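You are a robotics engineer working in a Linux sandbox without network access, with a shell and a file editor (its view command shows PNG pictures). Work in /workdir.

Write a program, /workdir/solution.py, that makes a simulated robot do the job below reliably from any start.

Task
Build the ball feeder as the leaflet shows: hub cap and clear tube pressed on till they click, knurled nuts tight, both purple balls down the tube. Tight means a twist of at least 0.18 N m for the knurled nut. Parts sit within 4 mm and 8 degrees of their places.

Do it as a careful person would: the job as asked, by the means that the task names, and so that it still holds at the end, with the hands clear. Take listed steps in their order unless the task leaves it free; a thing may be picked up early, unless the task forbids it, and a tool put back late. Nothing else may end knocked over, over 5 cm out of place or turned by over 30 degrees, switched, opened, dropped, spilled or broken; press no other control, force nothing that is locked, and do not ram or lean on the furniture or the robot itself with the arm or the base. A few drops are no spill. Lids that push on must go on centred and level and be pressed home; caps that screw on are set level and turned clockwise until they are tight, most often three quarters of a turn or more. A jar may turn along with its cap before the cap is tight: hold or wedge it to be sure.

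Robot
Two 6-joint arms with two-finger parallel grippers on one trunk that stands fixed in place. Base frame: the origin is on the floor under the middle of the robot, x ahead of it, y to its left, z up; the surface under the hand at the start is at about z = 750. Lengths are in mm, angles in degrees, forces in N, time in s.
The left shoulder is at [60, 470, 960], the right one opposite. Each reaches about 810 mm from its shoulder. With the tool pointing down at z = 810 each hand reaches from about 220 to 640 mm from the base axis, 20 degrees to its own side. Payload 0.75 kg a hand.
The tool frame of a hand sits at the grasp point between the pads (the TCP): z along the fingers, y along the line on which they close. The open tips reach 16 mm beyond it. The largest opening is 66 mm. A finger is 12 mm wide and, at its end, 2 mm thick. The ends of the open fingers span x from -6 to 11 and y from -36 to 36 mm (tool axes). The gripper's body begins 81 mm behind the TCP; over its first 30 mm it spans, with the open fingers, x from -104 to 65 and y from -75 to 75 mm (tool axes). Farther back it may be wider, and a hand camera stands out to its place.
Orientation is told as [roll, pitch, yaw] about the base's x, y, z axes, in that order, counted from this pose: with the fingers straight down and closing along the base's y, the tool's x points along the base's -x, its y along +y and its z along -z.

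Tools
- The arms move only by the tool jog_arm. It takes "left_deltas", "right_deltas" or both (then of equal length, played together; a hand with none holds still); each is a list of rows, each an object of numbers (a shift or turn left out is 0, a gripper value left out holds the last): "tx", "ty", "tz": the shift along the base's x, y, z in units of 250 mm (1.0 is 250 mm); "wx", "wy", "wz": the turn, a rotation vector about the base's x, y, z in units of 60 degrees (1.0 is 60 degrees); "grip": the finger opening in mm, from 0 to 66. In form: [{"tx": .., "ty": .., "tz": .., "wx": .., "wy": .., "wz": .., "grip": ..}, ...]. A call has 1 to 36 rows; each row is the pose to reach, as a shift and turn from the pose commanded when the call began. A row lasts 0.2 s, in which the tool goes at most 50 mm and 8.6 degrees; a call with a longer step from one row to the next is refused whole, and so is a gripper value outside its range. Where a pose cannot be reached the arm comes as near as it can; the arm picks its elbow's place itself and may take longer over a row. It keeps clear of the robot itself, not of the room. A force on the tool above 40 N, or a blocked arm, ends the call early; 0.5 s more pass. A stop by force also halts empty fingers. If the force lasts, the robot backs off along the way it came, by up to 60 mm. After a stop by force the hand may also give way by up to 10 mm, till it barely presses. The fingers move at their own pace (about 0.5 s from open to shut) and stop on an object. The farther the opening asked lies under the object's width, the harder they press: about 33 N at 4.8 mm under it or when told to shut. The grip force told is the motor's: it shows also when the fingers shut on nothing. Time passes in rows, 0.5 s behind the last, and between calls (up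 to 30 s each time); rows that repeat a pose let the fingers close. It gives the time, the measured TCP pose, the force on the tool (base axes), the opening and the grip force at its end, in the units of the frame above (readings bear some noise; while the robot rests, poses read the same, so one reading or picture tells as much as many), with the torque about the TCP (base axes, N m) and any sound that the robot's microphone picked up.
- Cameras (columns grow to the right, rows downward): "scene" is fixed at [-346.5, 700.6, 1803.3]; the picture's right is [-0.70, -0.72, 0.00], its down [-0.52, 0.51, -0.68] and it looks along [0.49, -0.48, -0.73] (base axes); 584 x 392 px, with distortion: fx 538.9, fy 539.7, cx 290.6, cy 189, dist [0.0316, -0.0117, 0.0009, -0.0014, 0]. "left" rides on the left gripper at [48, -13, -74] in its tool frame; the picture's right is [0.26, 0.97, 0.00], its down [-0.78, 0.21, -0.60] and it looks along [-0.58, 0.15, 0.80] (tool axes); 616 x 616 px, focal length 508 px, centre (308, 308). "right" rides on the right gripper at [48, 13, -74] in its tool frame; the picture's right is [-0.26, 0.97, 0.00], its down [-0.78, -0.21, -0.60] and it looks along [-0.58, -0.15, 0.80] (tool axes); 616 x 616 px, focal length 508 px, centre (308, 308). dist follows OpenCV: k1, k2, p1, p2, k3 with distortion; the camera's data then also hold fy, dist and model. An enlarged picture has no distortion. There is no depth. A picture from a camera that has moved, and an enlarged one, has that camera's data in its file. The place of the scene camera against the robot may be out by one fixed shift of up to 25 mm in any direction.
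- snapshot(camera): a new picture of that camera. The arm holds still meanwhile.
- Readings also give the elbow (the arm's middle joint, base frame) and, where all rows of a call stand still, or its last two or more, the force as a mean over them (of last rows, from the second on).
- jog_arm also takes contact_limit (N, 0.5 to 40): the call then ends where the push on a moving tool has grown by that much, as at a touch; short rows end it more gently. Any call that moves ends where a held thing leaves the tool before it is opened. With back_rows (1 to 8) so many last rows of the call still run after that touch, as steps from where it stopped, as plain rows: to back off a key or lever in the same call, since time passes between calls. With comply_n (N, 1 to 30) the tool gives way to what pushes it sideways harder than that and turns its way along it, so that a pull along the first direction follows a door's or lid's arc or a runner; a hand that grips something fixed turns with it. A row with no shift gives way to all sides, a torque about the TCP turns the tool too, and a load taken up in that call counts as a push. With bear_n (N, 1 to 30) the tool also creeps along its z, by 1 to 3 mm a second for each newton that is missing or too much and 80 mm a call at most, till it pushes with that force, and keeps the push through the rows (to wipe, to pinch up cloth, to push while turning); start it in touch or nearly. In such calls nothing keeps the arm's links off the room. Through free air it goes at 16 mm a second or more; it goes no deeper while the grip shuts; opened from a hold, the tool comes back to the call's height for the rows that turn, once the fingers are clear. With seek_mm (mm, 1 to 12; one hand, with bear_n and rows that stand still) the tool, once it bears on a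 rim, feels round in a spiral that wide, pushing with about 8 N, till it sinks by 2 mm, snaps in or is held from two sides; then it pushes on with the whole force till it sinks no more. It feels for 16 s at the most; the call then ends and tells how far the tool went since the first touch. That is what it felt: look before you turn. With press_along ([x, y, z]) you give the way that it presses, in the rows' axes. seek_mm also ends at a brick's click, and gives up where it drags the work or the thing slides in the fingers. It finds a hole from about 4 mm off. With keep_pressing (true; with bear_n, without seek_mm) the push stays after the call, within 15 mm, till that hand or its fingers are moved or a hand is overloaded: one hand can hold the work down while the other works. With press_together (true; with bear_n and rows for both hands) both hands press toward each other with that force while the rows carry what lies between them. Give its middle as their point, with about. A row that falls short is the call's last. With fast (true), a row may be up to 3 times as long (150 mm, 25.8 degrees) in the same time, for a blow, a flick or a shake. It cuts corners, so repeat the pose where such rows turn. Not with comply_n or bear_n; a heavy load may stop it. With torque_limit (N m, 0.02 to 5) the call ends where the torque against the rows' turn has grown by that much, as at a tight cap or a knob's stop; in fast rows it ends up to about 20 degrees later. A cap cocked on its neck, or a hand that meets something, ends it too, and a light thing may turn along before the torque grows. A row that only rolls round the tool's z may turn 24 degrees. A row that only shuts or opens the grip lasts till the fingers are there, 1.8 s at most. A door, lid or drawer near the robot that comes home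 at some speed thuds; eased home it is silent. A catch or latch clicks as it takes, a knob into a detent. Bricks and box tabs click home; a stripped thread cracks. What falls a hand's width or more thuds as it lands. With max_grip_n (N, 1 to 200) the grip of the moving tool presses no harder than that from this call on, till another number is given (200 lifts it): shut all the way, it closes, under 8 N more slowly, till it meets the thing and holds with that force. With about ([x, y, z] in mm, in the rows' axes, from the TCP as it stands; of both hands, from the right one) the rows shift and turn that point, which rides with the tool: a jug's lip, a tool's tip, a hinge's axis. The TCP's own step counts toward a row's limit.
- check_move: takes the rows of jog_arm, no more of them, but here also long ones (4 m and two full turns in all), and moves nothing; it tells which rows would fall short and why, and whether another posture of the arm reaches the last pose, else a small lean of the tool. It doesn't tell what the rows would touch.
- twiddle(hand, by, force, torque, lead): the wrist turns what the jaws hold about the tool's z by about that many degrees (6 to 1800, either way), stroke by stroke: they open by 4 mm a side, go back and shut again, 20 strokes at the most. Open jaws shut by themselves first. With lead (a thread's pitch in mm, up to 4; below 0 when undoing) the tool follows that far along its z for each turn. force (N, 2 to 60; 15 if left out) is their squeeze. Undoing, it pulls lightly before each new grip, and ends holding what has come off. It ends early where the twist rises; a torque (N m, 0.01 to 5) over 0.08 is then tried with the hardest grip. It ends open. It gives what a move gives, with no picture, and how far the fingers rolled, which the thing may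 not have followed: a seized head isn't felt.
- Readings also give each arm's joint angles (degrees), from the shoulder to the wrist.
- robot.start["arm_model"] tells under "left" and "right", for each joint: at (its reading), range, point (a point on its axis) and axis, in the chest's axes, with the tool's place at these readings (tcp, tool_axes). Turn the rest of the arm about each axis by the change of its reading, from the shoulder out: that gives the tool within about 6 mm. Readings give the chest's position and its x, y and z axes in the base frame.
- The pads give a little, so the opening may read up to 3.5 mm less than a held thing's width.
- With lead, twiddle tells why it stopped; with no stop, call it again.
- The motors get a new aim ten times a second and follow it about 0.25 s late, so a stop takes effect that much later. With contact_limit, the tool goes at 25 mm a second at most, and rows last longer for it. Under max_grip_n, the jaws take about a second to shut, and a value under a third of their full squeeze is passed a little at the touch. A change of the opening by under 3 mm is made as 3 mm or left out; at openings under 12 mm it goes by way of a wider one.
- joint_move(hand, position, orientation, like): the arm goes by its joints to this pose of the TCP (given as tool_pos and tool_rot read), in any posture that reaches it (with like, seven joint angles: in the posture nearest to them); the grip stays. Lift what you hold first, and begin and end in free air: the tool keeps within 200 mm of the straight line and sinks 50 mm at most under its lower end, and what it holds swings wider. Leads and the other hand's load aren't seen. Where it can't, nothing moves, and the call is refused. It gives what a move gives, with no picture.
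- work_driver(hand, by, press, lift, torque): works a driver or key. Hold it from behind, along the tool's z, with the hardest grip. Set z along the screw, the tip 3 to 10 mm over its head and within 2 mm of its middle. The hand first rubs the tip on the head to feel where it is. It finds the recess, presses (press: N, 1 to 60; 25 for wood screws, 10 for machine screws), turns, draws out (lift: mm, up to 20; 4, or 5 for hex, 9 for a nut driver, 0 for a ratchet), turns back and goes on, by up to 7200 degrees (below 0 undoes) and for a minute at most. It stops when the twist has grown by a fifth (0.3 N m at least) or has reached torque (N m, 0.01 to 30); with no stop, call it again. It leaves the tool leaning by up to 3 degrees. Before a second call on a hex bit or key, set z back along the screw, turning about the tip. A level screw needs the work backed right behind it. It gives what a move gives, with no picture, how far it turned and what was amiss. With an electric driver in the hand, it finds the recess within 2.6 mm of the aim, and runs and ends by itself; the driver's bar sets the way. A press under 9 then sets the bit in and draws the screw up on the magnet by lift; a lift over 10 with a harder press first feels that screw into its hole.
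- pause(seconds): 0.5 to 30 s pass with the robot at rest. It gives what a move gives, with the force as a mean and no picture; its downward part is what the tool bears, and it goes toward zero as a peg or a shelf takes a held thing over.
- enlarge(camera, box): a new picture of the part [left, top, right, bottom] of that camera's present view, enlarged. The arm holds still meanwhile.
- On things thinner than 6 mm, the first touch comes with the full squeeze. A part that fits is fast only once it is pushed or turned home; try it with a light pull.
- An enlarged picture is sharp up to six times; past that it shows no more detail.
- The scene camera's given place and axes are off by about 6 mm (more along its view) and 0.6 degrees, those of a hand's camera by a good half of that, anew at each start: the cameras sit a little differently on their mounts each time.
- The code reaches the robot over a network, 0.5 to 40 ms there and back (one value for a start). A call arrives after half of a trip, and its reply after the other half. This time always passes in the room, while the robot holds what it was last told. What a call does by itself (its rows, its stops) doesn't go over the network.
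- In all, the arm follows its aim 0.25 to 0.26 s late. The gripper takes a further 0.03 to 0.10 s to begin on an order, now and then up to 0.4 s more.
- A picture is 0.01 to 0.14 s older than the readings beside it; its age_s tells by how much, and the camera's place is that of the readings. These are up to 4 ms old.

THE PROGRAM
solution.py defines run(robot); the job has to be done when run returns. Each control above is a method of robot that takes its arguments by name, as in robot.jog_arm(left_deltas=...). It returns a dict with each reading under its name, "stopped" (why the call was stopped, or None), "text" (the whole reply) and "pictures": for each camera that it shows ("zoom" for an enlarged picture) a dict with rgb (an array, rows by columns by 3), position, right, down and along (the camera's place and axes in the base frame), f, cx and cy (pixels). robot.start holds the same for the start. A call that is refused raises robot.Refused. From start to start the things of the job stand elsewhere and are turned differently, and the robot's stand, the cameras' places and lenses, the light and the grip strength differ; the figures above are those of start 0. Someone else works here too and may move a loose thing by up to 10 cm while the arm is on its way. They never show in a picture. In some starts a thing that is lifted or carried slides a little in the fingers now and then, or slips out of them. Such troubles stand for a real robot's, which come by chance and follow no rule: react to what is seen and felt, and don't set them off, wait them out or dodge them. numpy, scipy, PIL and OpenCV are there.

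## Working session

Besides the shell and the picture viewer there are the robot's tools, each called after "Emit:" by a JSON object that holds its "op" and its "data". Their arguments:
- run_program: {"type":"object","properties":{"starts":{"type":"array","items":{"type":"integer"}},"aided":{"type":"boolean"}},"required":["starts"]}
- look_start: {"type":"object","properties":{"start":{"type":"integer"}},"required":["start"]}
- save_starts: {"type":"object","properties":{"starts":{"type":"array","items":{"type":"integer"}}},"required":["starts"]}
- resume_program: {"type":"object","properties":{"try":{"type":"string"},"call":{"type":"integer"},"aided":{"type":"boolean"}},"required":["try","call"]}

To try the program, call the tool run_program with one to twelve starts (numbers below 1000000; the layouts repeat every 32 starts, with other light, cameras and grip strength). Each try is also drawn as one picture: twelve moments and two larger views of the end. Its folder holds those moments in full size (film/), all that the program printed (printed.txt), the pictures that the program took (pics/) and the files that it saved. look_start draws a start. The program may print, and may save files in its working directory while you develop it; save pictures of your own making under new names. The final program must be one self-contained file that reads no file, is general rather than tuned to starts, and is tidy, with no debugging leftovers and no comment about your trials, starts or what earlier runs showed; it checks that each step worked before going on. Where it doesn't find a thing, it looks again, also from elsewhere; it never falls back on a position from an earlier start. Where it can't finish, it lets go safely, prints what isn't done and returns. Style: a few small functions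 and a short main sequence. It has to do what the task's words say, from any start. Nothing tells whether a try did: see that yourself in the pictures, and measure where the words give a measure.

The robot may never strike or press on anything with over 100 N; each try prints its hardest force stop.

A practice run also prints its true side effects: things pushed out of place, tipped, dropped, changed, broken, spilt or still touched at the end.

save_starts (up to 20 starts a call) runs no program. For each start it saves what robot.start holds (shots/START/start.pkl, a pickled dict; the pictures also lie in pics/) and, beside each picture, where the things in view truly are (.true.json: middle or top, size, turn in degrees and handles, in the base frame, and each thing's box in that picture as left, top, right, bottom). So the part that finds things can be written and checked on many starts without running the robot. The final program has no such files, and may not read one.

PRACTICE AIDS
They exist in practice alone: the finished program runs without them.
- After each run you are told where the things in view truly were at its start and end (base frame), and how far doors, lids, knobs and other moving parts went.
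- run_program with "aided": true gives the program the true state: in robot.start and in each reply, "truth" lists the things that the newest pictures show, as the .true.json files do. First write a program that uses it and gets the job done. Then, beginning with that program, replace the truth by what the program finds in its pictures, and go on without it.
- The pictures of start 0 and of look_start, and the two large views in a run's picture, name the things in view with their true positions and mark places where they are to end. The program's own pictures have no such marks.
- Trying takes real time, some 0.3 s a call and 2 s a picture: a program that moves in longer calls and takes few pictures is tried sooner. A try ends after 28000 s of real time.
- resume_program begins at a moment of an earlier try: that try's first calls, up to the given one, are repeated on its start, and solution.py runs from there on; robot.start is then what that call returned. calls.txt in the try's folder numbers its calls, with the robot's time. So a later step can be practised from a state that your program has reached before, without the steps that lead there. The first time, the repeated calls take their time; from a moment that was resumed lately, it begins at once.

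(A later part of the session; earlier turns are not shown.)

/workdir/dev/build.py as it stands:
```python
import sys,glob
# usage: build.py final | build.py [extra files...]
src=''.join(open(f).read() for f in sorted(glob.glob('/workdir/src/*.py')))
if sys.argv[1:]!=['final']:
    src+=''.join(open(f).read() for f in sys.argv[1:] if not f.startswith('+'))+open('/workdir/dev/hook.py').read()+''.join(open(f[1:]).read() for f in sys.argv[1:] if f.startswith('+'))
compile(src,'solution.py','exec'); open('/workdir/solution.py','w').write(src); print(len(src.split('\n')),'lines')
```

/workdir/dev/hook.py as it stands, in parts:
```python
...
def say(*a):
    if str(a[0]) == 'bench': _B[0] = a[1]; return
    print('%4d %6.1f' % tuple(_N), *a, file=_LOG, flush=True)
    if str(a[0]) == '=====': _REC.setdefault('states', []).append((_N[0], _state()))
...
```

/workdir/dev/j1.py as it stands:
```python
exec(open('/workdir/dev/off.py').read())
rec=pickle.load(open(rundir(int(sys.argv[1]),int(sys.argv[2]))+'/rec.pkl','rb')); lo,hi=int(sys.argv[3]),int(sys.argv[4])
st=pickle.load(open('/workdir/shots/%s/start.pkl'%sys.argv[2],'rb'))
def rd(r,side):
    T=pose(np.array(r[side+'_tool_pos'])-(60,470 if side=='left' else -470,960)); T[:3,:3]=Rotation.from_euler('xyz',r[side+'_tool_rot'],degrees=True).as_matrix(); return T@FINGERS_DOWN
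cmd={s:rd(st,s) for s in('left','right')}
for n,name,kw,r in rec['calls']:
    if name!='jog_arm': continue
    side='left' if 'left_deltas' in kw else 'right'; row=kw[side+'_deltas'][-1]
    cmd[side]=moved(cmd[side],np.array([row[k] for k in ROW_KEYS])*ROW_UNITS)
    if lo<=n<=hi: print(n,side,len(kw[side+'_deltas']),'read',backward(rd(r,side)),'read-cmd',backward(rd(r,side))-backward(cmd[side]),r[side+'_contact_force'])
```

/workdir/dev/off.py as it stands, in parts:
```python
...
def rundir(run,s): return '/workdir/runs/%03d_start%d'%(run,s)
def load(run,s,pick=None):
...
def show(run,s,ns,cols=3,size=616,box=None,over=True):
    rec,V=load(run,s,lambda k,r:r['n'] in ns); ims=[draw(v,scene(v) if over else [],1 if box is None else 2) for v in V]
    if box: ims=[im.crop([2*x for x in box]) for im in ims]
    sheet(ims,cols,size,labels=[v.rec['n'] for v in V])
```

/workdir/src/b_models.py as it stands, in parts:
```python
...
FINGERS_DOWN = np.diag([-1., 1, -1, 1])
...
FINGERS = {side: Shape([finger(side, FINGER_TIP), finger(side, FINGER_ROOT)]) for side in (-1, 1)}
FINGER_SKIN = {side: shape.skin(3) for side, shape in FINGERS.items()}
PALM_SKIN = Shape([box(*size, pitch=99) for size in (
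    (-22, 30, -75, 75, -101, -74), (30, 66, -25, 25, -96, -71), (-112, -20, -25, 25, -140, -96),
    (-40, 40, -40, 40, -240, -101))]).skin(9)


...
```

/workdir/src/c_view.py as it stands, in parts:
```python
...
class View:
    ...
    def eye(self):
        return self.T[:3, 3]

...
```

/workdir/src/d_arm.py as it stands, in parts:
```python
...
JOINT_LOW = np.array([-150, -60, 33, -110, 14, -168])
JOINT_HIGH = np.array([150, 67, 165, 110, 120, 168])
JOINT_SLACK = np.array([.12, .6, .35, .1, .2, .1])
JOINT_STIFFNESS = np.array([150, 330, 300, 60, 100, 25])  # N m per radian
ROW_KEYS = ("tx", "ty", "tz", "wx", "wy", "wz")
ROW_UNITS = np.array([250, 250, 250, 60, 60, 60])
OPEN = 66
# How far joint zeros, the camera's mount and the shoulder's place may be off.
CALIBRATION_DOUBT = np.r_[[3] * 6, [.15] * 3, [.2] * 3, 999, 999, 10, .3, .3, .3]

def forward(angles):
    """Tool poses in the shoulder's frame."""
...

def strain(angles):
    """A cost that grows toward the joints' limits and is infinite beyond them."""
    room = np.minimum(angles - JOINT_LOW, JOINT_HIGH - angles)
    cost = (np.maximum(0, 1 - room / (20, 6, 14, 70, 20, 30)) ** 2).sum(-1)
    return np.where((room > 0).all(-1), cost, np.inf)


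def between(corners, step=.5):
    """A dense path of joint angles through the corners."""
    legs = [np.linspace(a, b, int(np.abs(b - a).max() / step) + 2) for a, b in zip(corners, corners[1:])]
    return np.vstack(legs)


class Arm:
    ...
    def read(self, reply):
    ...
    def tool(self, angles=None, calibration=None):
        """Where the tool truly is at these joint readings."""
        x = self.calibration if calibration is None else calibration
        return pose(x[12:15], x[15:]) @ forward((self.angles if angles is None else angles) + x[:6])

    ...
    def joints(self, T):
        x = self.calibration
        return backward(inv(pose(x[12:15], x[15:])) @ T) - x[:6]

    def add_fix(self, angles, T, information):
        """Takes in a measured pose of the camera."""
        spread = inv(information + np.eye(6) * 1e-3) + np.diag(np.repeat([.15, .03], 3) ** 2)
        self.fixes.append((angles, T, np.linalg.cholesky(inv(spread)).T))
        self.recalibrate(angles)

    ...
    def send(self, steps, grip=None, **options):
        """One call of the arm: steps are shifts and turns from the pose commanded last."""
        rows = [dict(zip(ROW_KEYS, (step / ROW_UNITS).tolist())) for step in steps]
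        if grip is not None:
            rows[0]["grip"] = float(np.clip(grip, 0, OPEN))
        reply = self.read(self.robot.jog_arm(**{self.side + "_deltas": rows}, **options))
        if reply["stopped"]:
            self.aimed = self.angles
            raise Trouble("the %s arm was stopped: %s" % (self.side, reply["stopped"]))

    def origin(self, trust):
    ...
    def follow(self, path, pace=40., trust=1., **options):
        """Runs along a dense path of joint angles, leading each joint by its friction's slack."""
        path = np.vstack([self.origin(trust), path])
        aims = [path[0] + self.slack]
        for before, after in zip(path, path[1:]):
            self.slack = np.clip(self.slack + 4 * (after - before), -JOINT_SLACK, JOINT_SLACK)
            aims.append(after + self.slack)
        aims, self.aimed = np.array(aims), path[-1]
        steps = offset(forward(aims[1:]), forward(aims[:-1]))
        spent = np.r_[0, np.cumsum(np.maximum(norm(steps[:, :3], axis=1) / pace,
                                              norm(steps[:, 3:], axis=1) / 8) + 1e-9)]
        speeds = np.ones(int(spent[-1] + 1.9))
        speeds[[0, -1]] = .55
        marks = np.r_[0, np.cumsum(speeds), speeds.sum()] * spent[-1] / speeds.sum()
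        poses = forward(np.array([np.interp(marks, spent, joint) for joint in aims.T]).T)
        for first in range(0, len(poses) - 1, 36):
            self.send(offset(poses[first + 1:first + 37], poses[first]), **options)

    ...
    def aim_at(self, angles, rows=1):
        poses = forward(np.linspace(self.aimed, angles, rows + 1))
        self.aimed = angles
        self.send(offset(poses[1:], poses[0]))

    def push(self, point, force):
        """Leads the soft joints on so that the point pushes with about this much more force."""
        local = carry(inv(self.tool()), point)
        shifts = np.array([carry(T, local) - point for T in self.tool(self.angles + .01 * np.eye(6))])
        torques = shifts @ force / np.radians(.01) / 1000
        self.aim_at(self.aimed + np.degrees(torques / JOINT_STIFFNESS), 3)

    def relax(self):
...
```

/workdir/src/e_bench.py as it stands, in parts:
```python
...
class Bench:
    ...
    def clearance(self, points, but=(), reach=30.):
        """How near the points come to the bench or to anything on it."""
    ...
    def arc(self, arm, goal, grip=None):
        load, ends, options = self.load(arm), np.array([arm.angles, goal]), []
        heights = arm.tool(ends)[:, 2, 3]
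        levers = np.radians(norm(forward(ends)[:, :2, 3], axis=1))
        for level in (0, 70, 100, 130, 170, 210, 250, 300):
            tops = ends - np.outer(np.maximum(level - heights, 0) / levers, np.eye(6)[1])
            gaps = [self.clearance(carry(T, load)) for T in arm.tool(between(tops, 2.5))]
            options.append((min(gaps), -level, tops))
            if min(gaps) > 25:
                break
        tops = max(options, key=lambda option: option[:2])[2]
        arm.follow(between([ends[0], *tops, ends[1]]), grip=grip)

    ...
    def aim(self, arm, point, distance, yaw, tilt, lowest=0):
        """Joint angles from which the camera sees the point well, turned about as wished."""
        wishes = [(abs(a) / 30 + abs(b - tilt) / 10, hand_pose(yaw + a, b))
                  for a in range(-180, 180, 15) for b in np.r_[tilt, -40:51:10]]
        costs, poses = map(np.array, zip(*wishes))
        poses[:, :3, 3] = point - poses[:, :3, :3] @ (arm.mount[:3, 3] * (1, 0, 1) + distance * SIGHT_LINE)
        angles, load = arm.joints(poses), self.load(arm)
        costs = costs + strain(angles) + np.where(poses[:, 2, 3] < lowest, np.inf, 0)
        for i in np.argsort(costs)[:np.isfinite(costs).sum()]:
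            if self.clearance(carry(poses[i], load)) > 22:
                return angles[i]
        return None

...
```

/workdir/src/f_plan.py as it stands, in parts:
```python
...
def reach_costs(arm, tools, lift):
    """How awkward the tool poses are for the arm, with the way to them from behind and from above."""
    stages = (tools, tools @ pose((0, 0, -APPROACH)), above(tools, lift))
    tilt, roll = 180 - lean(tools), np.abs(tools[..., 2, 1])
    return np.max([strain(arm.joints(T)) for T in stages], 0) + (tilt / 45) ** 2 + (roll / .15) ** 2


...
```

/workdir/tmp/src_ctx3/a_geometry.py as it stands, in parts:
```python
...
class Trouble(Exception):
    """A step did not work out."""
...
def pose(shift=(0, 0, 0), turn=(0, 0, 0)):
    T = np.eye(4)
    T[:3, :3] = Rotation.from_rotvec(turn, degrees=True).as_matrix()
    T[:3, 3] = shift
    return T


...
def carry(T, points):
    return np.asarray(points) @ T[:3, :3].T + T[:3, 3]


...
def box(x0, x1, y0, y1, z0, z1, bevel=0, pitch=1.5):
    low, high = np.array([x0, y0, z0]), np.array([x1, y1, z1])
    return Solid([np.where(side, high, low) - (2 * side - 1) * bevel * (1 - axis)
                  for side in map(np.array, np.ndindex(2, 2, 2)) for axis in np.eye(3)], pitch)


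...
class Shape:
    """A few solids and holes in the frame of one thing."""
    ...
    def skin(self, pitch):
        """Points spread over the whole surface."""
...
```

```bash
cd /workdir; export OMP_NUM_THREADS=1; python3 - <<'EOF'
exec(open('/workdir/dev/off.py').read())
rec=pickle.load(open(rundir(14,0)+'/rec.pkl','rb'))
print([s[0] for s in rec['states']])
for n,name,kw,r in rec['calls']:
    if n in (288,298,306,312,547):
        for t in r.get('truth',[]):
            if any(k in t.get('name','') for k in('nut','base','tube')): print(n,t)
EOF
sed -n 280,292p runs/014_start0/calls.txt | cut -c1-200; grep -n "line_up" runs/014_start0/log.txt | tail -8
```

```text
[56, 86, 119, 150, 187, 225, 258, 288, 391, 426, 538]
288 {'name': 'tube bridge', 'centre': [422.0, 60.0, 830.0], 'size': [144.0, 34.0, 35.0], 'yaw': -90.0, 'tilt': 0, 'foot_top_z': [813.0, 848.0]}
288 {'name': 'knurled nut', 'centre': [422.0, 122.0, 854.0], 'size': [26.0, 26.0, 14.0], 'yaw': -140.0, 'tilt': 0, 'foot_top_z': [847.0, 861.0]}
288 {'name': 'knurled nut', 'centre': [371.0, -153.0, 764.0], 'size': [26.0, 26.0, 14.0], 'yaw': -88.0, 'tilt': 0, 'foot_top_z': [757.0, 771.0]}
288 {'name': 'clear tube', 'centre': [321.0, 203.0, 770.0], 'size': [26.0, 26.0, 52.0], 'yaw': 84.0, 'tilt': 90, 'foot_top_z': [754.0, 785.0]}
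288 {'name': 'feeder base', 'centre': [390.0, 60.0, 807.0], 'size': [160.0, 124.0, 99.0], 'yaw': -90.0, 'tilt': 0, 'foot_top_z': [757.0, 856.0]}
298 {'name': 'tube bridge', 'centre': [421.0, 61.0, 830.0], 'size': [144.0, 34.0, 35.0], 'yaw': -89.0, 'tilt': 0, 'foot_top_z': [813.0, 848.0]}
298 {'name': 'knurled nut', 'centre': [421.0, 123.0, 853.0], 'size': [26.0, 26.0, 14.0], 'yaw': -22.0, 'tilt': 0, 'foot_top_z': [846.0, 860.0]}
298 {'name': 'knurled nut', 'centre': [371.0, -153.0, 764.0], 'size': [26.0, 26.0, 14.0], 'yaw': -88.0, 'tilt': 0, 'foot_top_z': [757.0, 771.0]}
298 {'name': 'clear tube', 'centre': [321.0, 203.0, 770.0], 'size': [26.0, 26.0, 52.0], 'yaw': 84.0, 'tilt': 90, 'foot_top_z': [754.0, 785.0]}
298 {'name': 'feeder base', 'centre': [389.0, 60.0, 807.0], 'size': [160.0, 124.0, 99.0], 'yaw': -89.0, 'tilt': 0, 'foot_top_z': [757.0, 856.0]}
306 {'name': 'tube bridge', 'centre': [422.0, 64.0, 830.0], 'size': [144.0, 34.0, 35.0], 'yaw': -89.0, 'tilt': 0, 'foot_top_z': [813.0, 848.0]}
306 {'name': 'knurled nut', 'centre': [421.0, 125.0, 853.0], 'size': [26.0, 26.0, 14.0], 'yaw': 93.0, 'tilt': 0, 'foot_top_z': [846.0, 860.0]}
306 {'name': 'knurled nut', 'centre': [371.0, -153.0, 764.0], 'size': [26.0, 26.0, 14.0], 'yaw': -88.0, 'tilt': 0, 'foot_top_z': [757.0, 771.0]}
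306 {'name': 'clear tube', 'centre': [321.0, 203.0, 770.0], 'size': [26.0, 26.0, 52.0], 'yaw': 84.0, 'tilt': 90, 'foot_top_z': [754.0, 785.0]}
306 {'name': 'feeder base', 'centre': [389.0, 63.0, 807.0], 'size': [160.0, 124.0, 99.0], 'yaw': -89.0, 'tilt': 0, 'foot_top_z': [757.0, 856.0]}
312 {'name': 'tube bridge', 'centre': [422.0, 65.0, 830.0], 'size': [144.0, 34.0, 35.0], 'yaw': -90.0, 'tilt': 0, 'foot_top_z': [813.0, 848.0]}
312 {'name': 'knurled nut', 'centre': [422.0, 128.0, 852.0], 'size': [26.0, 26.0, 14.0], 'yaw': -149.0, 'tilt': 0, 'foot_top_z': [845.0, 859.0]}
312 {'name': 'knurled nut', 'centre': [371.0, -153.0, 764.0], 'size': [26.0, 26.0, 14.0], 'yaw': -88.0, 'tilt': 0, 'foot_top_z': [757.0, 771.0]}
312 {'name': 'clear tube', 'centre': [321.0, 203.0, 770.0], 'size': [26.0, 26.0, 52.0], 'yaw': 84.0, 'tilt': 90, 'foot_top_z': [754.0, 785.0]}
312 {'name': 'feeder base', 'centre': [390.0, 65.0, 807.0], 'size': [160.0, 124.0, 99.0], 'yaw': -90.0, 'tilt': 0, 'foot_top_z': [757.0, 856.0]}
547 {'name': 'tube bridge', 'centre': [417.0, 56.0, 834.0], 'size': [144.0, 34.0, 35.0], 'yaw': -72.0, 'tilt': 3, 'foot_top_z': [813.0, 855.0]}
547 {'name': 'knurled nut', 'centre': [399.0, 116.0, 849.0], 'size': [26.0, 26.0, 14.0], 'yaw': 165.0, 'tilt': 3, 'foot_top_z': [841.0, 857.0]}
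547 {'name': 'knurled nut', 'centre': [411.0, -43.0, 764.0], 'size': [26.0, 26.0, 14.0], 'yaw': -127.0, 'tilt': 179, 'foot_top_z': [757.0, 771.0]}
547 {'name': 'clear tube', 'centre': [322.0, 204.0, 770.0], 'size': [26.0, 26.0, 52.0], 'yaw': 84.0, 'tilt': 90, 'foot_top_z': [754.0, 786.0]}
547 {'name': 'feeder base', 'centre': [388.0, 45.0, 810.0], 'size': [160.0, 124.0, 99.0], 'yaw': -72.0, 'tilt': 3, 'foot_top_z': [757.0, 863.0]}
280 430.7 s jog_arm
281 431.8 s jog_arm
282 432.9 s jog_arm
283 434.1 s jog_arm
284 436.6 s jog_arm
285 440.1 s jog_arm
286 440.2 s snapshot
287 442.8 s jog_arm
288 442.8 s snapshot
289 451.7 s jog_arm
290 451.7 s snapshot
291 453.6 s jog_arm
292 455.1 s jog_arm
442: 523  909.9    line_up 1.57 [0.81 1.35 6.34] [-1.73 -0.53  0.21]
443: 524  910.6    line_up 4.40 [3.49 2.67 8.3 ] [-0.83 -0.19  0.82]
444: 525  911.4    line_up 4.20 [3.35 2.53 8.07] [0.03 0.02 0.47]
462: 549  956.6    line_up 25.95 [ 25.9   -1.59 -38.55] [-0.17 -1.41  0.48]
463: 550  957.4    line_up 25.95 [ 25.9   -1.59 -38.55] [-0.17 -1.41  0.48]
464: 551  958.1    line_up 26.27 [ 26.22  -1.62 -37.83] [-0.26 -1.51  0.42]
465: 552  958.8    line_up 26.27 [ 26.22  -1.62 -37.83] [-0.26 -1.51  0.42]
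466: 553  959.5    line_up 26.27 [ 26.22  -1.62 -37.83] [-0.26 -1.51  0.42]
```

```bash
cd /workdir; export OMP_NUM_THREADS=1; python3 dev/j1.py 14 0 540 557 | cut -c1-200; tail -40 runs/014_start0/log.txt | head -24 | cut -c1-250; python3 - <<'EOF'
exec(open('/workdir/dev/off.py').read())
rec=pickle.load(open(rundir(14,0)+'/rec.pkl','rb'))
for n,name,kw,r in rec['calls']:
    if n in (546,548,549,550): print(n,kw.get('left_deltas',[0])[-1],'\n'.join(l for l in r['text'].split('\n') if not l.startswith(('right','truth','chest')))[:700])
show(14,0,(545,547),2)
EOF
```

```text
540 left 12 read [-41.48   3.62 115.54  -1.36  59.05  44.39] read-cmd [  -8.24   -5.92   19.63   17.89  -32.19 -119.97] [2.0, -1.7, -2.2]
542 left 12 read [-50.74   3.66 114.8    0.54  60.37 -40.4 ] read-cmd [ -10.23   13.76   -5.46   26.45    5.9  -131.98] [-1.5, 2.2, -1.3]
544 left 24 read [-71.51   7.11 139.48  60.33  34.25  62.61] read-cmd [  4.62  -4.87  23.07  24.08 -38.98 229.03] [0.9, -0.1, 1.6]
546 left 5 read [-69.16  11.81 138.9   68.78  31.06  54.96] read-cmd [  3.74  -5.24  23.06  29.16 -35.68 224.54] [-1.9, 1.3, 1.3]
548 left 6 read [-68.98  11.76 138.9   69.73  30.68  54.08] read-cmd [  1.82 -10.17  23.45  26.62 -31.95 227.33] [-0.6, 0.9, 0.6]
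549 left 10 read [-68.99  11.79 138.88  69.74  30.68  54.05] read-cmd [ -1.38 -17.4   25.38  22.06 -27.53 231.26] [-0.2, 0.7, 1.3]
550 left 1 read [-68.99  11.79 138.88  69.74  30.68  54.05] read-cmd [ -3.78 -21.79  26.54  19.93 -24.1  232.47] [0.5, 0.5, 1.7]
551 left 1 read [-69.03  11.93 138.82  69.58  30.69  54.12] read-cmd [ -6.19 -26.02  27.4   18.38 -20.34 233.11] [-0.4, 2.5, 0.7]
552 left 1 read [-69.03  11.93 138.82  69.58  30.69  54.12] read-cmd [ -8.54 -30.33  28.05  17.77 -16.34 232.94] [-0.7, 1.1, 0.7]
553 left 1 read [-69.03  11.93 138.82  69.58  30.69  54.12] read-cmd [-10.88 -34.69  28.54  18.1  -12.27 231.88] [-0.5, 0.7, 1.6]
554 left 1 read [-69.04  11.94 138.8   69.56  30.7   54.14] read-cmd [-13.21 -39.12  28.89  19.49  -8.29 229.79] [-0.3, 1.5, 0.5]
555 left 2 read [-69.01  11.93 138.86  69.71  30.62  54.09] read-cmd [-13.18 -39.13  28.95  19.64  -8.37 229.74] [-0.5, 1.8, 0.8]
556 left 1 read [-69.    11.93 138.79  69.32  30.67  54.47] read-cmd [-13.17 -39.14  28.88  19.25  -8.32 230.11] [-0.7, 1.7, 0.4]
557 left 5 read [-72.86   7.6  140.04  64.56  35.17  56.42] read-cmd [ -14.71  -38.61   24.56   12.9    -4.12 -123.12] [1.5, -1.8, -2.4]
 527  913.0    gripped 0.0 [-0.9 -2.8  3.3] [-0.07 -0.09 -0.02]
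 528  917.9    turned [ 7.44 10.22  8.  ] [-5.3  6.3 -0.2] [-0.02 -0.12  0.02] 0.01
 531  920.0    look [ 0.35 -0.9   0.56 -0.   -0.04  0.06]
 531  920.0    nut 0.00 [ 32.23 -63.35  89.37]
 536  934.1    look [-0.39 -0.13  0.19 -0.   -0.04 -0.03]
 538  937.0    look [-0.55 -0.1  -0.39 -0.03 -0.09 -0.01]
 538  937.0    base [ 0.26 -0.27  0.   -0.02  0.01 -0.2 ] met 0.21
 538  937.0    review 0.00 [ 0.48  0.08 -0.05 -0.3   0.01  0.1 ]
 538  937.0 ===== tube
 541  943.4    look [-0.54 -0.11 -0.37 -0.02 -0.08 -0.03]
 543  946.5    look [-0.18  0.63  0.23 -0.15  0.08 -0.07]
 543  946.5 search tube 0.78 [-94.1 146.6  12.4] 90 |
 543  946.5 plan tube cost 3.0 [('left', 1, 'tilts', [35, 55], array([32., -0., 84.]))]
 545  952.9    look [-0.4   1.12  0.07 -0.21  0.3  -0.17]
 545  952.9    track 0.73 [ 0.83  0.07 -0.04 -0.03 -0.18  0.46]
 547  954.3    look [-0.29  0.39  0.1  -0.1   0.07 -0.07]
 547  954.3    track 0.81 [-0.05  0.18 -0.13 -0.1  -0.72  0.4 ]
 549  956.6    line_up 25.95 [ 25.9   -1.59 -38.55] [-0.17 -1.41  0.48]
 550  957.4    line_up 25.95 [ 25.9   -1.59 -38.55] [-0.17 -1.41  0.48]
 551  958.1    line_up 26.27 [ 26.22  -1.62 -37.83] [-0.26 -1.51  0.42]
 552  958.8    line_up 26.27 [ 26.22  -1.62 -37.83] [-0.26 -1.51  0.42]
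 553  959.5    line_up 26.27 [ 26.22  -1.62 -37.83] [-0.26 -1.51  0.42]
 555  961.4    closed 0.0 19.5 moved [-0.06 -0.09  0.08 -0.06  0.    0.08]
 557  963.8 Traceback (most recent call last):
546 {'tx': 0.09915747634900901, 'ty': -0.033636243215897824, 'tz': -0.12100482173244506, 'wx': -0.03628768479859598, 'wy': -0.0213241799603762, 'wz': 0.008217522786025224} time_s: 954.3
left_tool_pos: [262.9, 207.3, 812.1]
left_tool_rot: [1.2, 33.0, 175.0]
left_contact_force: [-1.9, 1.3, 1.3]
left_ft_torque: [0.05, -0.03, 0.09]
left_finger_gap: 66.0
left_grasp_force: 0.1
left_joint angles: [69.1, 11.8, 0.0, 138.9, -68.9, 31.0, -54.9]
left_elbow: [103.1, 357.8, 1241.0]
left hand out of reach, approached as far as the arm can: row 3 (row 3: the arm would meet the robot's body; short by 9.0 mm and 0.0 degrees)
left joints allow a turn about the tool's z of: [0.0, -50.0]
548 {'tx': 0.07068515402427067, 'ty': -0.005034913638790158, 'tz': -0.11128269542992916, 'wx': -0.006509655625692551, 'wy': -0.02308503283831016, 'wz': 0.009787176680497656} time_s: 955.7
left_tool_pos: [264.1, 205.7, 812.8]
left_tool_rot: [1.9, 33.2, 175.3]
left_contact_force: [-0.6, 0.9, 0.6]
left_ft_torque: [0.07, -0.04, 0.08]
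left_finger_gap: 41.0
left_grasp_force: 0.0
left_joint angles: [69.0, 11.9, 0.0, 138.9, -69.9, 30.7, -54.0]
left_elbow: [103.1, 357.8, 1241.0]
left hand out of reach, approached as far as the arm can: row 1 (row 1: the arm would meet the robot's body; short by 4.0 mm and 0.0 degrees)
left joints allow a turn about the tool's z of: [0.0, -50.0]
549 {'tx': 0.10044151008533493, 'ty': 0.000578281217191261, 'tz': -0.15526882464524452, 'wx': 0.0031300583143821707, 'wy': -0.018898104811855942, 'wz': 0.011743015847716627} time_s: 956.6
left_tool_pos: [264.1, 205.6, 812.7]
left_tool_rot: [1.9, 33.2, 175.3]
left_contact_force: [-0.2, 0.7, 1.3]
left_ft_torque: [-0.01, -0.06, 0.04]
left_finger_gap: 41.0
left_grasp_force: 0.0
left_joint angles: [69.0, 11.9, 0.0, 138.9, -69.9, 30.7, -54.0]
left_elbow: [103.1, 357.8, 1241.0]
left hand out of reach, approached as far as the arm can: row 2 (row 2: the arm would meet the robot's body; short by 8.0 mm and 0.0 degrees)
left joints allow a turn about the tool's z of: [0.0, -50.0]
550 {'tx': 0.05602228458975878, 'ty': 0.012553116095770747, 'tz': -0.1085575735352453, 'wx': -0.0015842302398381973, 'wy': 0.012108537503897513, 'wz': 0.001745821035813274} time_s: 957.4
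left_tool_pos: [264.1, 205.6, 812.7]
left_tool_rot: [1.9, 33.2, 175.3]
left_contact_force: [0.5, 0.5, 1.7]
left_ft_torque: [0.02, -0.04, 0.07]
left_finger_gap: 41.0
left_grasp_force: 0.1
left_joint angles: [69.0, 11.9, 0.0, 138.9, -69.9, 30.7, -54.0]
left_elbow: [103.1, 357.8, 1241.0]
left hand out of reach, approached as far as the arm can: row 1 (row 1: the arm would meet the robot's body; short by 31.0 mm and 1.0 degrees)
left joints allow a turn about the tool's z of: [0.0, -50.0]
```

View /workdir/tmp/a.png

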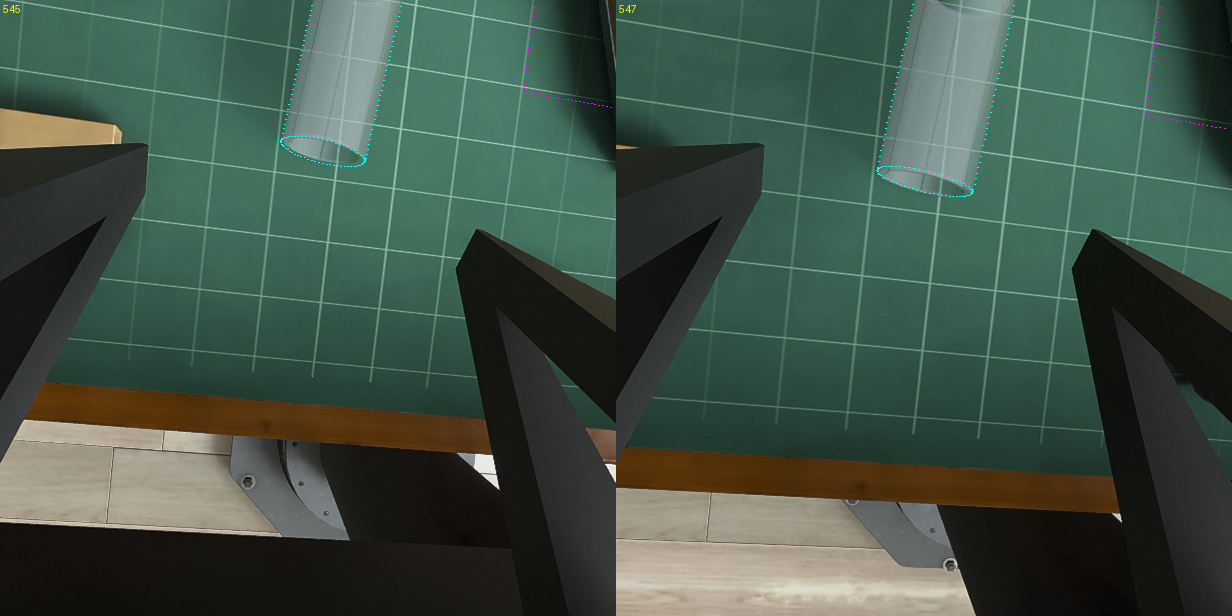

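```bash
cd /workdir; export OMP_NUM_THREADS=1; python3 - <<'EOF'
import pickle,glob
for f in sorted(glob.glob('runs/*/rec.pkl')):
    try: rec=pickle.load(open(f,'rb'))
    except Exception as e: continue
    for c in rec.get('calls',[]):
        r=c[-1]
        for l in r.get('text','').split('\n'):
            if 'out of reach' in l or 'longer' in l: print(f[5:16],c[0],l[:170], r.get(l.split()[0]+'_tool_pos'))
print(r.keys())
EOF
cat > dev/x_body.py <<'EOF'

def _run(robot):
    import itertools
    for side,sg in (('left',1),('right',-1)):
      st=robot.start; p=np.array(st[side+'_tool_pos'])
      for (x,y) in [(x,y) for y in (0,120,220) for x in (60,100,130,160,190,220,250)]:
        if side=='right' and y!=120: continue
        rows=[dict(tx=(x-p[0])/250,ty=(y*sg-p[1])/250,tz=(z-p[2])/250) for z in (1030,740)]
        r=robot.check_move(**{side+'_deltas':rows})
        say(side,x,y,r['text'][:400].replace('\n',' | '))
EOF
sed -i "s/extra = \[l for l in r\['text'\].split('\\\\n') if not l.startswith((\(.*\)))\]/extra = [l for l in r['text'].split('\\\\n') if 'out of reach' in l or not l.startswith((\1))]/" dev/hook.py; grep -n "extra =" dev/hook.py; python3 dev/build.py +dev/x_body.py
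```

```text
014_start0/ 436 left hand out of reach, approached as far as the arm can: row 1 (row 1: the arm is stretched; short by 4.0 mm and 1.0 degrees) [420.2, -7.8, 876.2]
014_start0/ 451 left hand out of reach, approached as far as the arm can: row 1 (row 1: joint 2 at its end (1 is at the shoulder); short by 5.0 mm and 1.0 degrees) [419.6, -8.6, 880.6]
014_start0/ 460 left hand out of reach, approached as far as the arm can: row 1 (row 1: the arm is stretched; short by 4.0 mm and 1.0 degrees) [417.3, -5.3, 878.5]
014_start0/ 469 left hand out of reach, approached as far as the arm can: row 2 (row 2: joint 2 at its end (1 is at the shoulder); short by 3.0 mm and 1.0 degrees) [421.6, -6.9, 875.4]
014_start0/ 478 left hand out of reach, approached as far as the arm can: row 1 (row 1: the arm is stretched; short by 4.0 mm and 1.0 degrees) [418.0, -5.6, 873.4]
014_start0/ 487 left hand out of reach, approached as far as the arm can: row 2 (row 2: the arm is stretched; short by 2.0 mm and 3.0 degrees) [419.6, -5.5, 867.8]
014_start0/ 496 left hand out of reach, approached as far as the arm can: row 2 (row 2: joint 2 at its end (1 is at the shoulder); short by 5.0 mm and 2.0 degrees) [420.2, -5.9, 877.3]
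014_start0/ 505 left hand out of reach, approached as far as the arm can: row 1 (row 1: the arm is stretched; short by 5.0 mm and 1.0 degrees) [419.4, -8.0, 876.7]
014_start0/ 546 left hand out of reach, approached as far as the arm can: row 3 (row 3: the arm would meet the robot's body; short by 9.0 mm and 0.0 degrees) [262.9, 207.3, 812.1]
014_start0/ 548 left hand out of reach, approached as far as the arm can: row 1 (row 1: the arm would meet the robot's body; short by 4.0 mm and 0.0 degrees) [264.1, 205.7, 812.8]
014_start0/ 549 left hand out of reach, approached as far as the arm can: row 2 (row 2: the arm would meet the robot's body; short by 8.0 mm and 0.0 degrees) [264.1, 205.6, 812.7]
014_start0/ 550 left hand out of reach, approached as far as the arm can: row 1 (row 1: the arm would meet the robot's body; short by 31.0 mm and 1.0 degrees) [264.1, 205.6, 812.7]
014_start0/ 551 left hand out of reach, approached as far as the arm can: row 1 (row 1: the arm would meet the robot's body; short by 32.0 mm and 2.0 degrees) [263.8, 205.6, 812.0]
014_start0/ 552 left hand out of reach, approached as far as the arm can: row 1 (row 1: the arm would meet the robot's body; short by 34.0 mm and 3.0 degrees) [263.8, 205.6, 812.0]
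014_start0/ 553 left hand out of reach, approached as far as the arm can: row 1 (row 1: the arm would meet the robot's body; short by 36.0 mm and 4.0 degrees) [263.8, 205.6, 812.0]
014_start0/ 554 left hand out of reach, approached as far as the arm can: row 1 (row 1: the arm would meet the robot's body; short by 39.0 mm and 5.0 degrees) [263.8, 205.5, 812.0]
dict_keys(['stopped', 'text', 'taken', 'truth'])
22:            extra = [l for l in r['text'].split('\n') if 'out of reach' in l or not l.startswith(('left', 'right', 'chest', 'time_s', 'taken', 'truth'))]
1521 lines
```

Emit:
{"op": "run_program", "data": {"starts": [0]}}

```text
start 0: the program ran to its end; ended at 1 s after 28 calls; force stops 0; side effects: none; picture: runs/015_start0/film.png
truly, at the start (base frame, mm): servo middle [247.0, 243.0, 795.0], turned 115.0 degrees; ball chute middle [246.0, 1.0, 771.0], turned 82.0 degrees; shelf plate middle [425.0, -160.0, 767.0], turned -90.0 degrees; pocket wheel middle [386.0, 371.0, 772.0], turned 42.0 degrees; tube bridge middle [340.0, -287.0, 771.0], turned -9.0 degrees; purple ball middle [252.0, 109.0, 766.0], turned -154.0 degrees; purple ball middle [226.0, 319.0, 766.0], turned -16.0 degrees; knurled nut middle [258.0, -81.0, 764.0], turned 32.0 degrees; knurled nut middle [371.0, -153.0, 764.0], turned -88.0 degrees; hub cap middle [358.0, -48.0, 764.0], turned -9.0 degrees; clear tube middle [321.0, 200.0, 770.0], turned 77.0 degrees; feeder base middle [390.0, 60.0, 807.0], turned -90.0 degrees; green work board middle [340.0, 60.0, 757.0], turned -90.0 degrees; ball feeder leaflet middle [572.0, 30.0, 883.0], turned -90.0 degrees; craft stick middle [495.0, -350.0, 751.0], turned -78.0 degrees; green ball middle [539.0,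 -437.0, 769.0], turned 90.0 degrees
truly, at the end (base frame, mm): servo middle [247.0, 243.0, 795.0], turned 115.0 degrees; ball chute middle [246.0, 1.0, 771.0], turned 82.0 degrees; shelf plate middle [425.0, -160.0, 767.0], turned -90.0 degrees; pocket wheel middle [386.0, 371.0, 772.0], turned 42.0 degrees; tube bridge middle [340.0, -287.0, 771.0], turned -9.0 degrees; purple ball middle [252.0, 109.0, 766.0], turned -154.0 degrees; purple ball middle [226.0, 319.0, 766.0], turned -16.0 degrees; knurled nut middle [258.0, -81.0, 764.0], turned 32.0 degrees; knurled nut middle [371.0, -153.0, 764.0], turned -88.0 degrees; hub cap middle [358.0, -48.0, 764.0], turned -9.0 degrees; clear tube middle [321.0, 200.0, 770.0], turned 77.0 degrees; feeder base middle [390.0, 60.0, 807.0], turned -90.0 degrees; green work board middle [340.0, 60.0, 757.0], turned -90.0 degrees; ball feeder leaflet middle [572.0, 30.0, 883.0], turned -90.0 degrees; craft stick middle [495.0, -350.0, 751.0], turned -78.0 degrees; green ball middle [539.0, -437.0, 769.0], turned 90.0 degrees
```

```bash
cd /workdir; grep -v "check_move {" runs/015_start0/log.txt | cut -c1-420
```

```text
   1    0.0 left 60 0 left hand would fall short: row 2 (row 2: the arm would meet the robot's body; short by 107.0 mm and 0.0 degrees; no clear posture reaches the last pose from here)
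   2    0.0 left 100 0 left hand would fall short: row 2 (row 2: the arm would meet the robot's body; short by 107.0 mm and 0.0 degrees; no clear posture reaches the last pose from here)
   3    0.0 left 130 0 left hand would fall short: row 2 (row 2: the arm would meet the robot's body; short by 107.0 mm and 0.0 degrees; no clear posture reaches the last pose from here)
   4    0.0 left 160 0 left hand would fall short: row 2 (row 2: the arm would meet the robot's body; short by 107.0 mm and 0.0 degrees; no clear posture reaches the last pose from here)
   5    0.0 left 190 0 left hand would fall short: row 2 (row 2: the arm would meet the robot's body; short by 86.0 mm and 0.0 degrees; no clear posture reaches the last pose from here; it does with the tool turned by [0.0, 30.0, 0.0] degrees about the base axes)
   6    0.0 left 220 0 left hand would fall short: row 2 (row 2: the arm would meet the robot's body; short by 21.0 mm and 0.0 degrees; no clear posture reaches the last pose from here; it does with the tool turned by [0.0, 15.0, 0.0] degrees about the base axes)
   7    0.0 left 250 0 every row is in reach
   8    0.0 left 60 120 left hand would fall short: row 2 (row 2: the arm would meet the robot's body; short by 107.0 mm and 0.0 degrees; no clear posture reaches the last pose from here)
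   9    0.0 left 100 120 left hand would fall short: row 2 (row 2: the arm would meet the robot's body; short by 107.0 mm and 0.0 degrees; no clear posture reaches the last pose from here)
  10    0.0 left 130 120 left hand would fall short: row 2 (row 2: the arm would meet the robot's body; short by 107.0 mm and 0.0 degrees; no clear posture reaches the last pose from here)
  11    0.0 left 160 120 left hand would fall short: row 2 (row 2: the arm would meet the robot's body; short by 107.0 mm and 0.0 degrees; no clear posture reaches the last pose from here)
  12    0.0 left 190 120 left hand would fall short: row 2 (row 2: the arm would meet the robot's body; short by 84.0 mm and 0.0 degrees; no clear posture reaches the last pose from here; it does with the tool turned by [0.0, 30.0, 0.0] degrees about the base axes)
  13    0.0 left 220 120 left hand would fall short: row 2 (row 2: the arm would meet the robot's body; short by 21.0 mm and 0.0 degrees; no clear posture reaches the last pose from here; it does with the tool turned by [0.0, 15.0, 0.0] degrees about the base axes)
  14    0.0 left 250 120 every row is in reach
  15    0.0 left 60 220 left hand would fall short: row 2 (row 2: the arm would meet the robot's body; short by 107.0 mm and 0.0 degrees; no clear posture reaches the last pose from here)
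  16    0.0 left 100 220 left hand would fall short: row 2 (row 2: the arm would meet the robot's body; short by 107.0 mm and 0.0 degrees; no clear posture reaches the last pose from here)
  17    0.0 left 130 220 left hand would fall short: row 2 (row 2: the arm would meet the robot's body; short by 107.0 mm and 0.0 degrees; no clear posture reaches the last pose from here)
  18    0.0 left 160 220 left hand would fall short: row 2 (row 2: the arm would meet the robot's body; short by 107.0 mm and 0.0 degrees; no clear posture reaches the last pose from here)
  19    0.0 left 190 220 left hand would fall short: row 2 (row 2: the arm would meet the robot's body; short by 84.0 mm and 0.0 degrees; no clear posture reaches the last pose from here; it does with the tool turned by [0.0, 30.0, 0.0] degrees about the base axes)
  20    0.0 left 220 220 left hand would fall short: row 2 (row 2: the arm would meet the robot's body; short by 21.0 mm and 0.0 degrees; no clear posture reaches the last pose from here; it does with the tool turned by [0.0, 15.0, 0.0] degrees about the base axes)
  21    0.0 left 250 220 every row is in reach
  22    0.0 right 60 120 right hand would fall short: row 2 (row 2: the arm would meet the robot's body; short by 107.0 mm and 0.0 degrees; no clear posture reaches the last pose from here)
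  23    0.0 right 100 120 right hand would fall short: row 2 (row 2: the arm would meet the robot's body; short by 107.0 mm and 0.0 degrees; no clear posture reaches the last pose from here)
  24    0.0 right 130 120 right hand would fall short: row 2 (row 2: the arm would meet the robot's body; short by 107.0 mm and 0.0 degrees; no clear posture reaches the last pose from here)
  25    0.0 right 160 120 right hand would fall short: row 2 (row 2: the arm would meet the robot's body; short by 107.0 mm and 0.0 degrees; no clear posture reaches the last pose from here)
  26    0.0 right 190 120 right hand would fall short: row 2 (row 2: the arm would meet the robot's body; short by 83.0 mm and 0.0 degrees; no clear posture reaches the last pose from here; it does with the tool turned by [0.0, 30.0, 0.0] degrees about the base axes)
  27    0.0 right 220 120 right hand would fall short: row 2 (row 2: the arm would meet the robot's body; short by 20.0 mm and 0.0 degrees; no clear posture reaches the last pose from here; it does with the tool turned by [0.0, 15.0, 0.0] degrees about the base axes)
  28    0.0 right 250 120 every row is in reach
  28    0.0 cpu 0.017892079000000005
```

```bash
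cd /workdir
python3 - <<'EOF'
import re
def sub(f,a,b,n=1):
    s=open(f).read(); assert s.count(a)>=1,(f,a); open(f,'w').write(s.replace(a,b) if n==0 else s.replace(a,b,n))
f='/workdir/src/d_arm.py'
sub(f,'''def strain(angles):
    """A cost that grows toward the joints' limits and is infinite beyond them."""
    room = np.minimum(angles - JOINT_LOW, JOINT_HIGH - angles)
    cost = (np.maximum(0, 1 - room / (20, 6, 14, 70, 20, 30)) ** 2).sum(-1)
    return np.where((room > 0).all(-1), cost, np.inf)
''','''def deck_room(T):
    """How far the hand is from the robot's own deck, for tool poses in the shoulder's frame."""
    points = T[..., ::2, :3] @ HAND_POINTS.T + T[..., ::2, 3:]
    return np.maximum(points[..., 0, :] - DECK_FRONT, points[..., 1, :] - DECK_TOP).min(-1)
''')
sub(f,'OPEN = 66\n','OPEN = 66\nDECK_FRONT, DECK_TOP = 123, -127\n')
sub(f,'''    def add_fix(self''','''    def room(self, angles):
        """The room to the deck, both as the robot reckons it and as it truly is."""
        return np.minimum(deck_room(forward(angles)), deck_room(forward(angles + self.calibration[:6])))

    def strain(self, angles):
        """A cost that grows toward the joints' limits and the deck, and is infinite beyond them."""
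        room = np.minimum(angles - JOINT_LOW, JOINT_HIGH - angles) / (20, 6, 14, 70, 20, 30)
        room = np.concatenate([room, (self.room(angles)[..., None] - 4) / 20], -1)
        return np.where((room > 0).all(-1), (np.maximum(0, 1 - room) ** 2).sum(-1), np.inf)

    def add_fix(self''')
sub(f,'''        if reply["stopped"]:
            self.aimed = self.angles
            raise Trouble("the %s arm was stopped: %s" % (self.side, reply["stopped"]))
''','''        if reply["stopped"] or "out of reach" in reply["text"]:
            self.aimed, self.slack = self.angles, np.zeros(6)
            raise Trouble("the %s arm was stopped: %s" % (self.side, reply["stopped"] or "out of reach"))
''')
sub(f,'''        aims = [path[0] + self.slack]
        for before, after in zip(path, path[1:]):
            self.slack = np.clip(self.slack + 4 * (after - before), -JOINT_SLACK, JOINT_SLACK)
''','''        aims, haste = [path[0] + self.slack], 3 if options.get("fast") else 1
        for before, after in zip(path, path[1:]):
            band = JOINT_SLACK + SLACK_GROWTH * max(after[1], 0)
            self.slack = np.clip(self.slack + 4 * (after - before), -band, band)
''')
sub(f,'norm(steps[:, 3:], axis=1) / 8) + 1e-9)]','norm(steps[:, 3:], axis=1) / 8) / haste + 1e-9)]')
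sub(f,'JOINT_SLACK = np.array([.12, .6, .35, .1, .2, .1])\n','JOINT_SLACK = np.array([.12, .55, .35, .1, .2, .1])\nSLACK_GROWTH = np.array([0, .007, .002, 0, 0, 0])  # for each degree that the upper arm leans out\n')
sub(f,'''    def push(self, point, force):
        """Leads the soft joints on so that the point pushes with about this much more force."""
        local = carry(inv(self.tool()), point)
        shifts = np.array([carry(T, local) - point for T in self.tool(self.angles + .01 * np.eye(6))])
        torques = shifts @ force / np.radians(.01) / 1000
        self.aim_at(self.aimed + np.degrees(torques / JOINT_STIFFNESS), 3)
''','''    def lead(self, angles, point, force):
        """How far the soft joints must be led on for the point to push with about this force."""
        local = carry(inv(self.tool(angles)), point)
        shifts = np.array([carry(T, local) - point for T in self.tool(angles + .01 * np.eye(6))])
        return np.degrees(shifts @ force / np.radians(.01) / 1000 / JOINT_STIFFNESS)

    def push(self, point, force):
        self.aim_at(self.aimed + self.lead(self.angles, point, force), 3)
''')
f='/workdir/src/b_models.py'
sub(f,'''PALM_SKIN = Shape([box(*size, pitch=99) for size in (
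    (-22, 30, -75, 75, -101, -74), (30, 66, -25, 25, -96, -71), (-112, -20, -25, 25, -140, -96),
    (-40, 40, -40, 40, -240, -101))]).skin(9)
''','''PALM = Shape([box(*size, pitch=99) for size in (
    (-22, 30, -75, 75, -101, -74), (30, 66, -25, 25, -96, -71), (-112, -20, -25, 25, -140, -96),
    (-40, 40, -40, 40, -240, -101))])
PALM_SKIN = PALM.skin(9)
HAND_POINTS = np.vstack([PALM.corners] + [(FINGERS[1].skin(18) + (0, 33, 0)) * (1, k, 1) for k in (-1, 1)])
''')
f='/workdir/src/e_bench.py'
sub(f,'costs + strain(angles)','costs + arm.strain(angles)')
sub(f,'''            gaps = [self.clearance(carry(T, load)) for T in arm.tool(between(tops, 2.5))]
''','''            path = between(tops, 2.5)
            gaps = [self.clearance(carry(T, load)) for T in arm.tool(path)] + [7 * arm.room(path).min()]
''')
sub('/workdir/src/f_plan.py','[strain(arm.joints(T)) for T in stages]','[arm.strain(arm.joints(T)) for T in stages]')
EOF
export OMP_NUM_THREADS=1; cat dev/t12.py; python3 - <<'EOF'
exec(open('/workdir/dev/off.py').read())
print(HAND_POINTS.shape)
import pickle
st=pickle.load(open('/workdir/shots/0/start.pkl','rb'))
print([j['range'] for j in st['arm_model']['left']['joints']] if 'joints' in st['arm_model']['left'] else st['arm_model']['left'])
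for x in (160,190,220,250):
    for z in range(900,700,-1):
        if deck_room(pose((x-60,0,z-960))@FINGERS_DOWN)<0: break
    print(x,z-740)
EOF
```

```text
# offline planner test with the true layouts
exec(open('/workdir/dev/off.py').read())
import lay
NAMES={'servo':'servo','chute':'ball chute','shelf':'shelf plate','wheel':'pocket wheel','cap':'hub cap','bridge':'tube bridge','nut':'knurled nut','tube':'clear tube','ball':'purple ball'}
class R: pass
def mock(s):
    r=R(); r.start=pickle.load(open('/workdir/shots/%d/start.pkl'%s,'rb')); bench=Bench(r); TT=lay.things(s); b=[t for t in TT if t['name']=='feeder base'][0]['centre']; o=np.array([b[0],b[1],757])
    for arm in bench.arms: arm.calibration[12:15]=arm.shoulder-o
    for p in bench.parts:
        c=[t for t in TT if t['name']==NAMES[p.name]]
        if not c: p.T=resting(p.kind.shape,np.eye(4),(-150,0)); continue
        t=c[0]; TT.remove(t); tilt=t['tilt']
        turn=spin(t['yaw']+(90 if p.name in('tube',) else 0))@pose(turn=(tilt if tilt>10 else 0,0,0))
        p.T=resting(p.kind.shape,turn,np.array(t['centre'])-o)
        if p.name=='shelf': p.T=above(p.T,8)
    return bench
if __name__=='__main__':
  for s in map(int,sys.argv[1:]):
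    bench=mock(s); print('start',s)
    for p in bench.parts:
        t0=time.time()
        try: plan(bench,p)
        except Trouble as e: print('  !!',e)
        if time.time()-t0>1: print('   %.1fs'%(time.time()-t0))
        p.T=bench.seat(p); p.mounted=True
        if p.name=='ball': p.T=None
(104, 3)
{'at': [50.78, 10.27, 0.0, 81.42, 0.01, 89.2, 50.52], 'range': [[-175.0, 175.0], [-104.0, 70.0], [0.0, 0.0], [2.0, 178.0], [-175.0, 175.0], [-105.0, 126.0], [-175.0, 175.0]], 'point': [[60.0, 470.0, -48.0], [60.0, 470.0, 0.0], [60.0, 470.0, 0.0], [130.9, 383.2, 284.6], [257.3, 228.3, 278.7], [320.5, 150.9, 275.7], [319.4, 152.1, 171.0]], 'axis': [[0.0, 0.0, -1.0], [0.7747, 0.6323, 0.0], [0.0, 0.0, 0.0], [0.7747, 0.6323, 0.0], [-0.6321, 0.7744, 0.0295], [0.7747, 0.6323, -0.0002], [0.01, -0.0119, 0.9999]], 'slides': [False, False, False, False, False, False, False], 'tcp': [318.6, 153.2, 76.0], 'tool_axes': [[-1.0, 0.0036, 0.0092], [0.0037, 0.9999, 0.0118], [-0.0092, 0.0119, -0.9999]]}
160 109
190 109
220 21
250 -39
```

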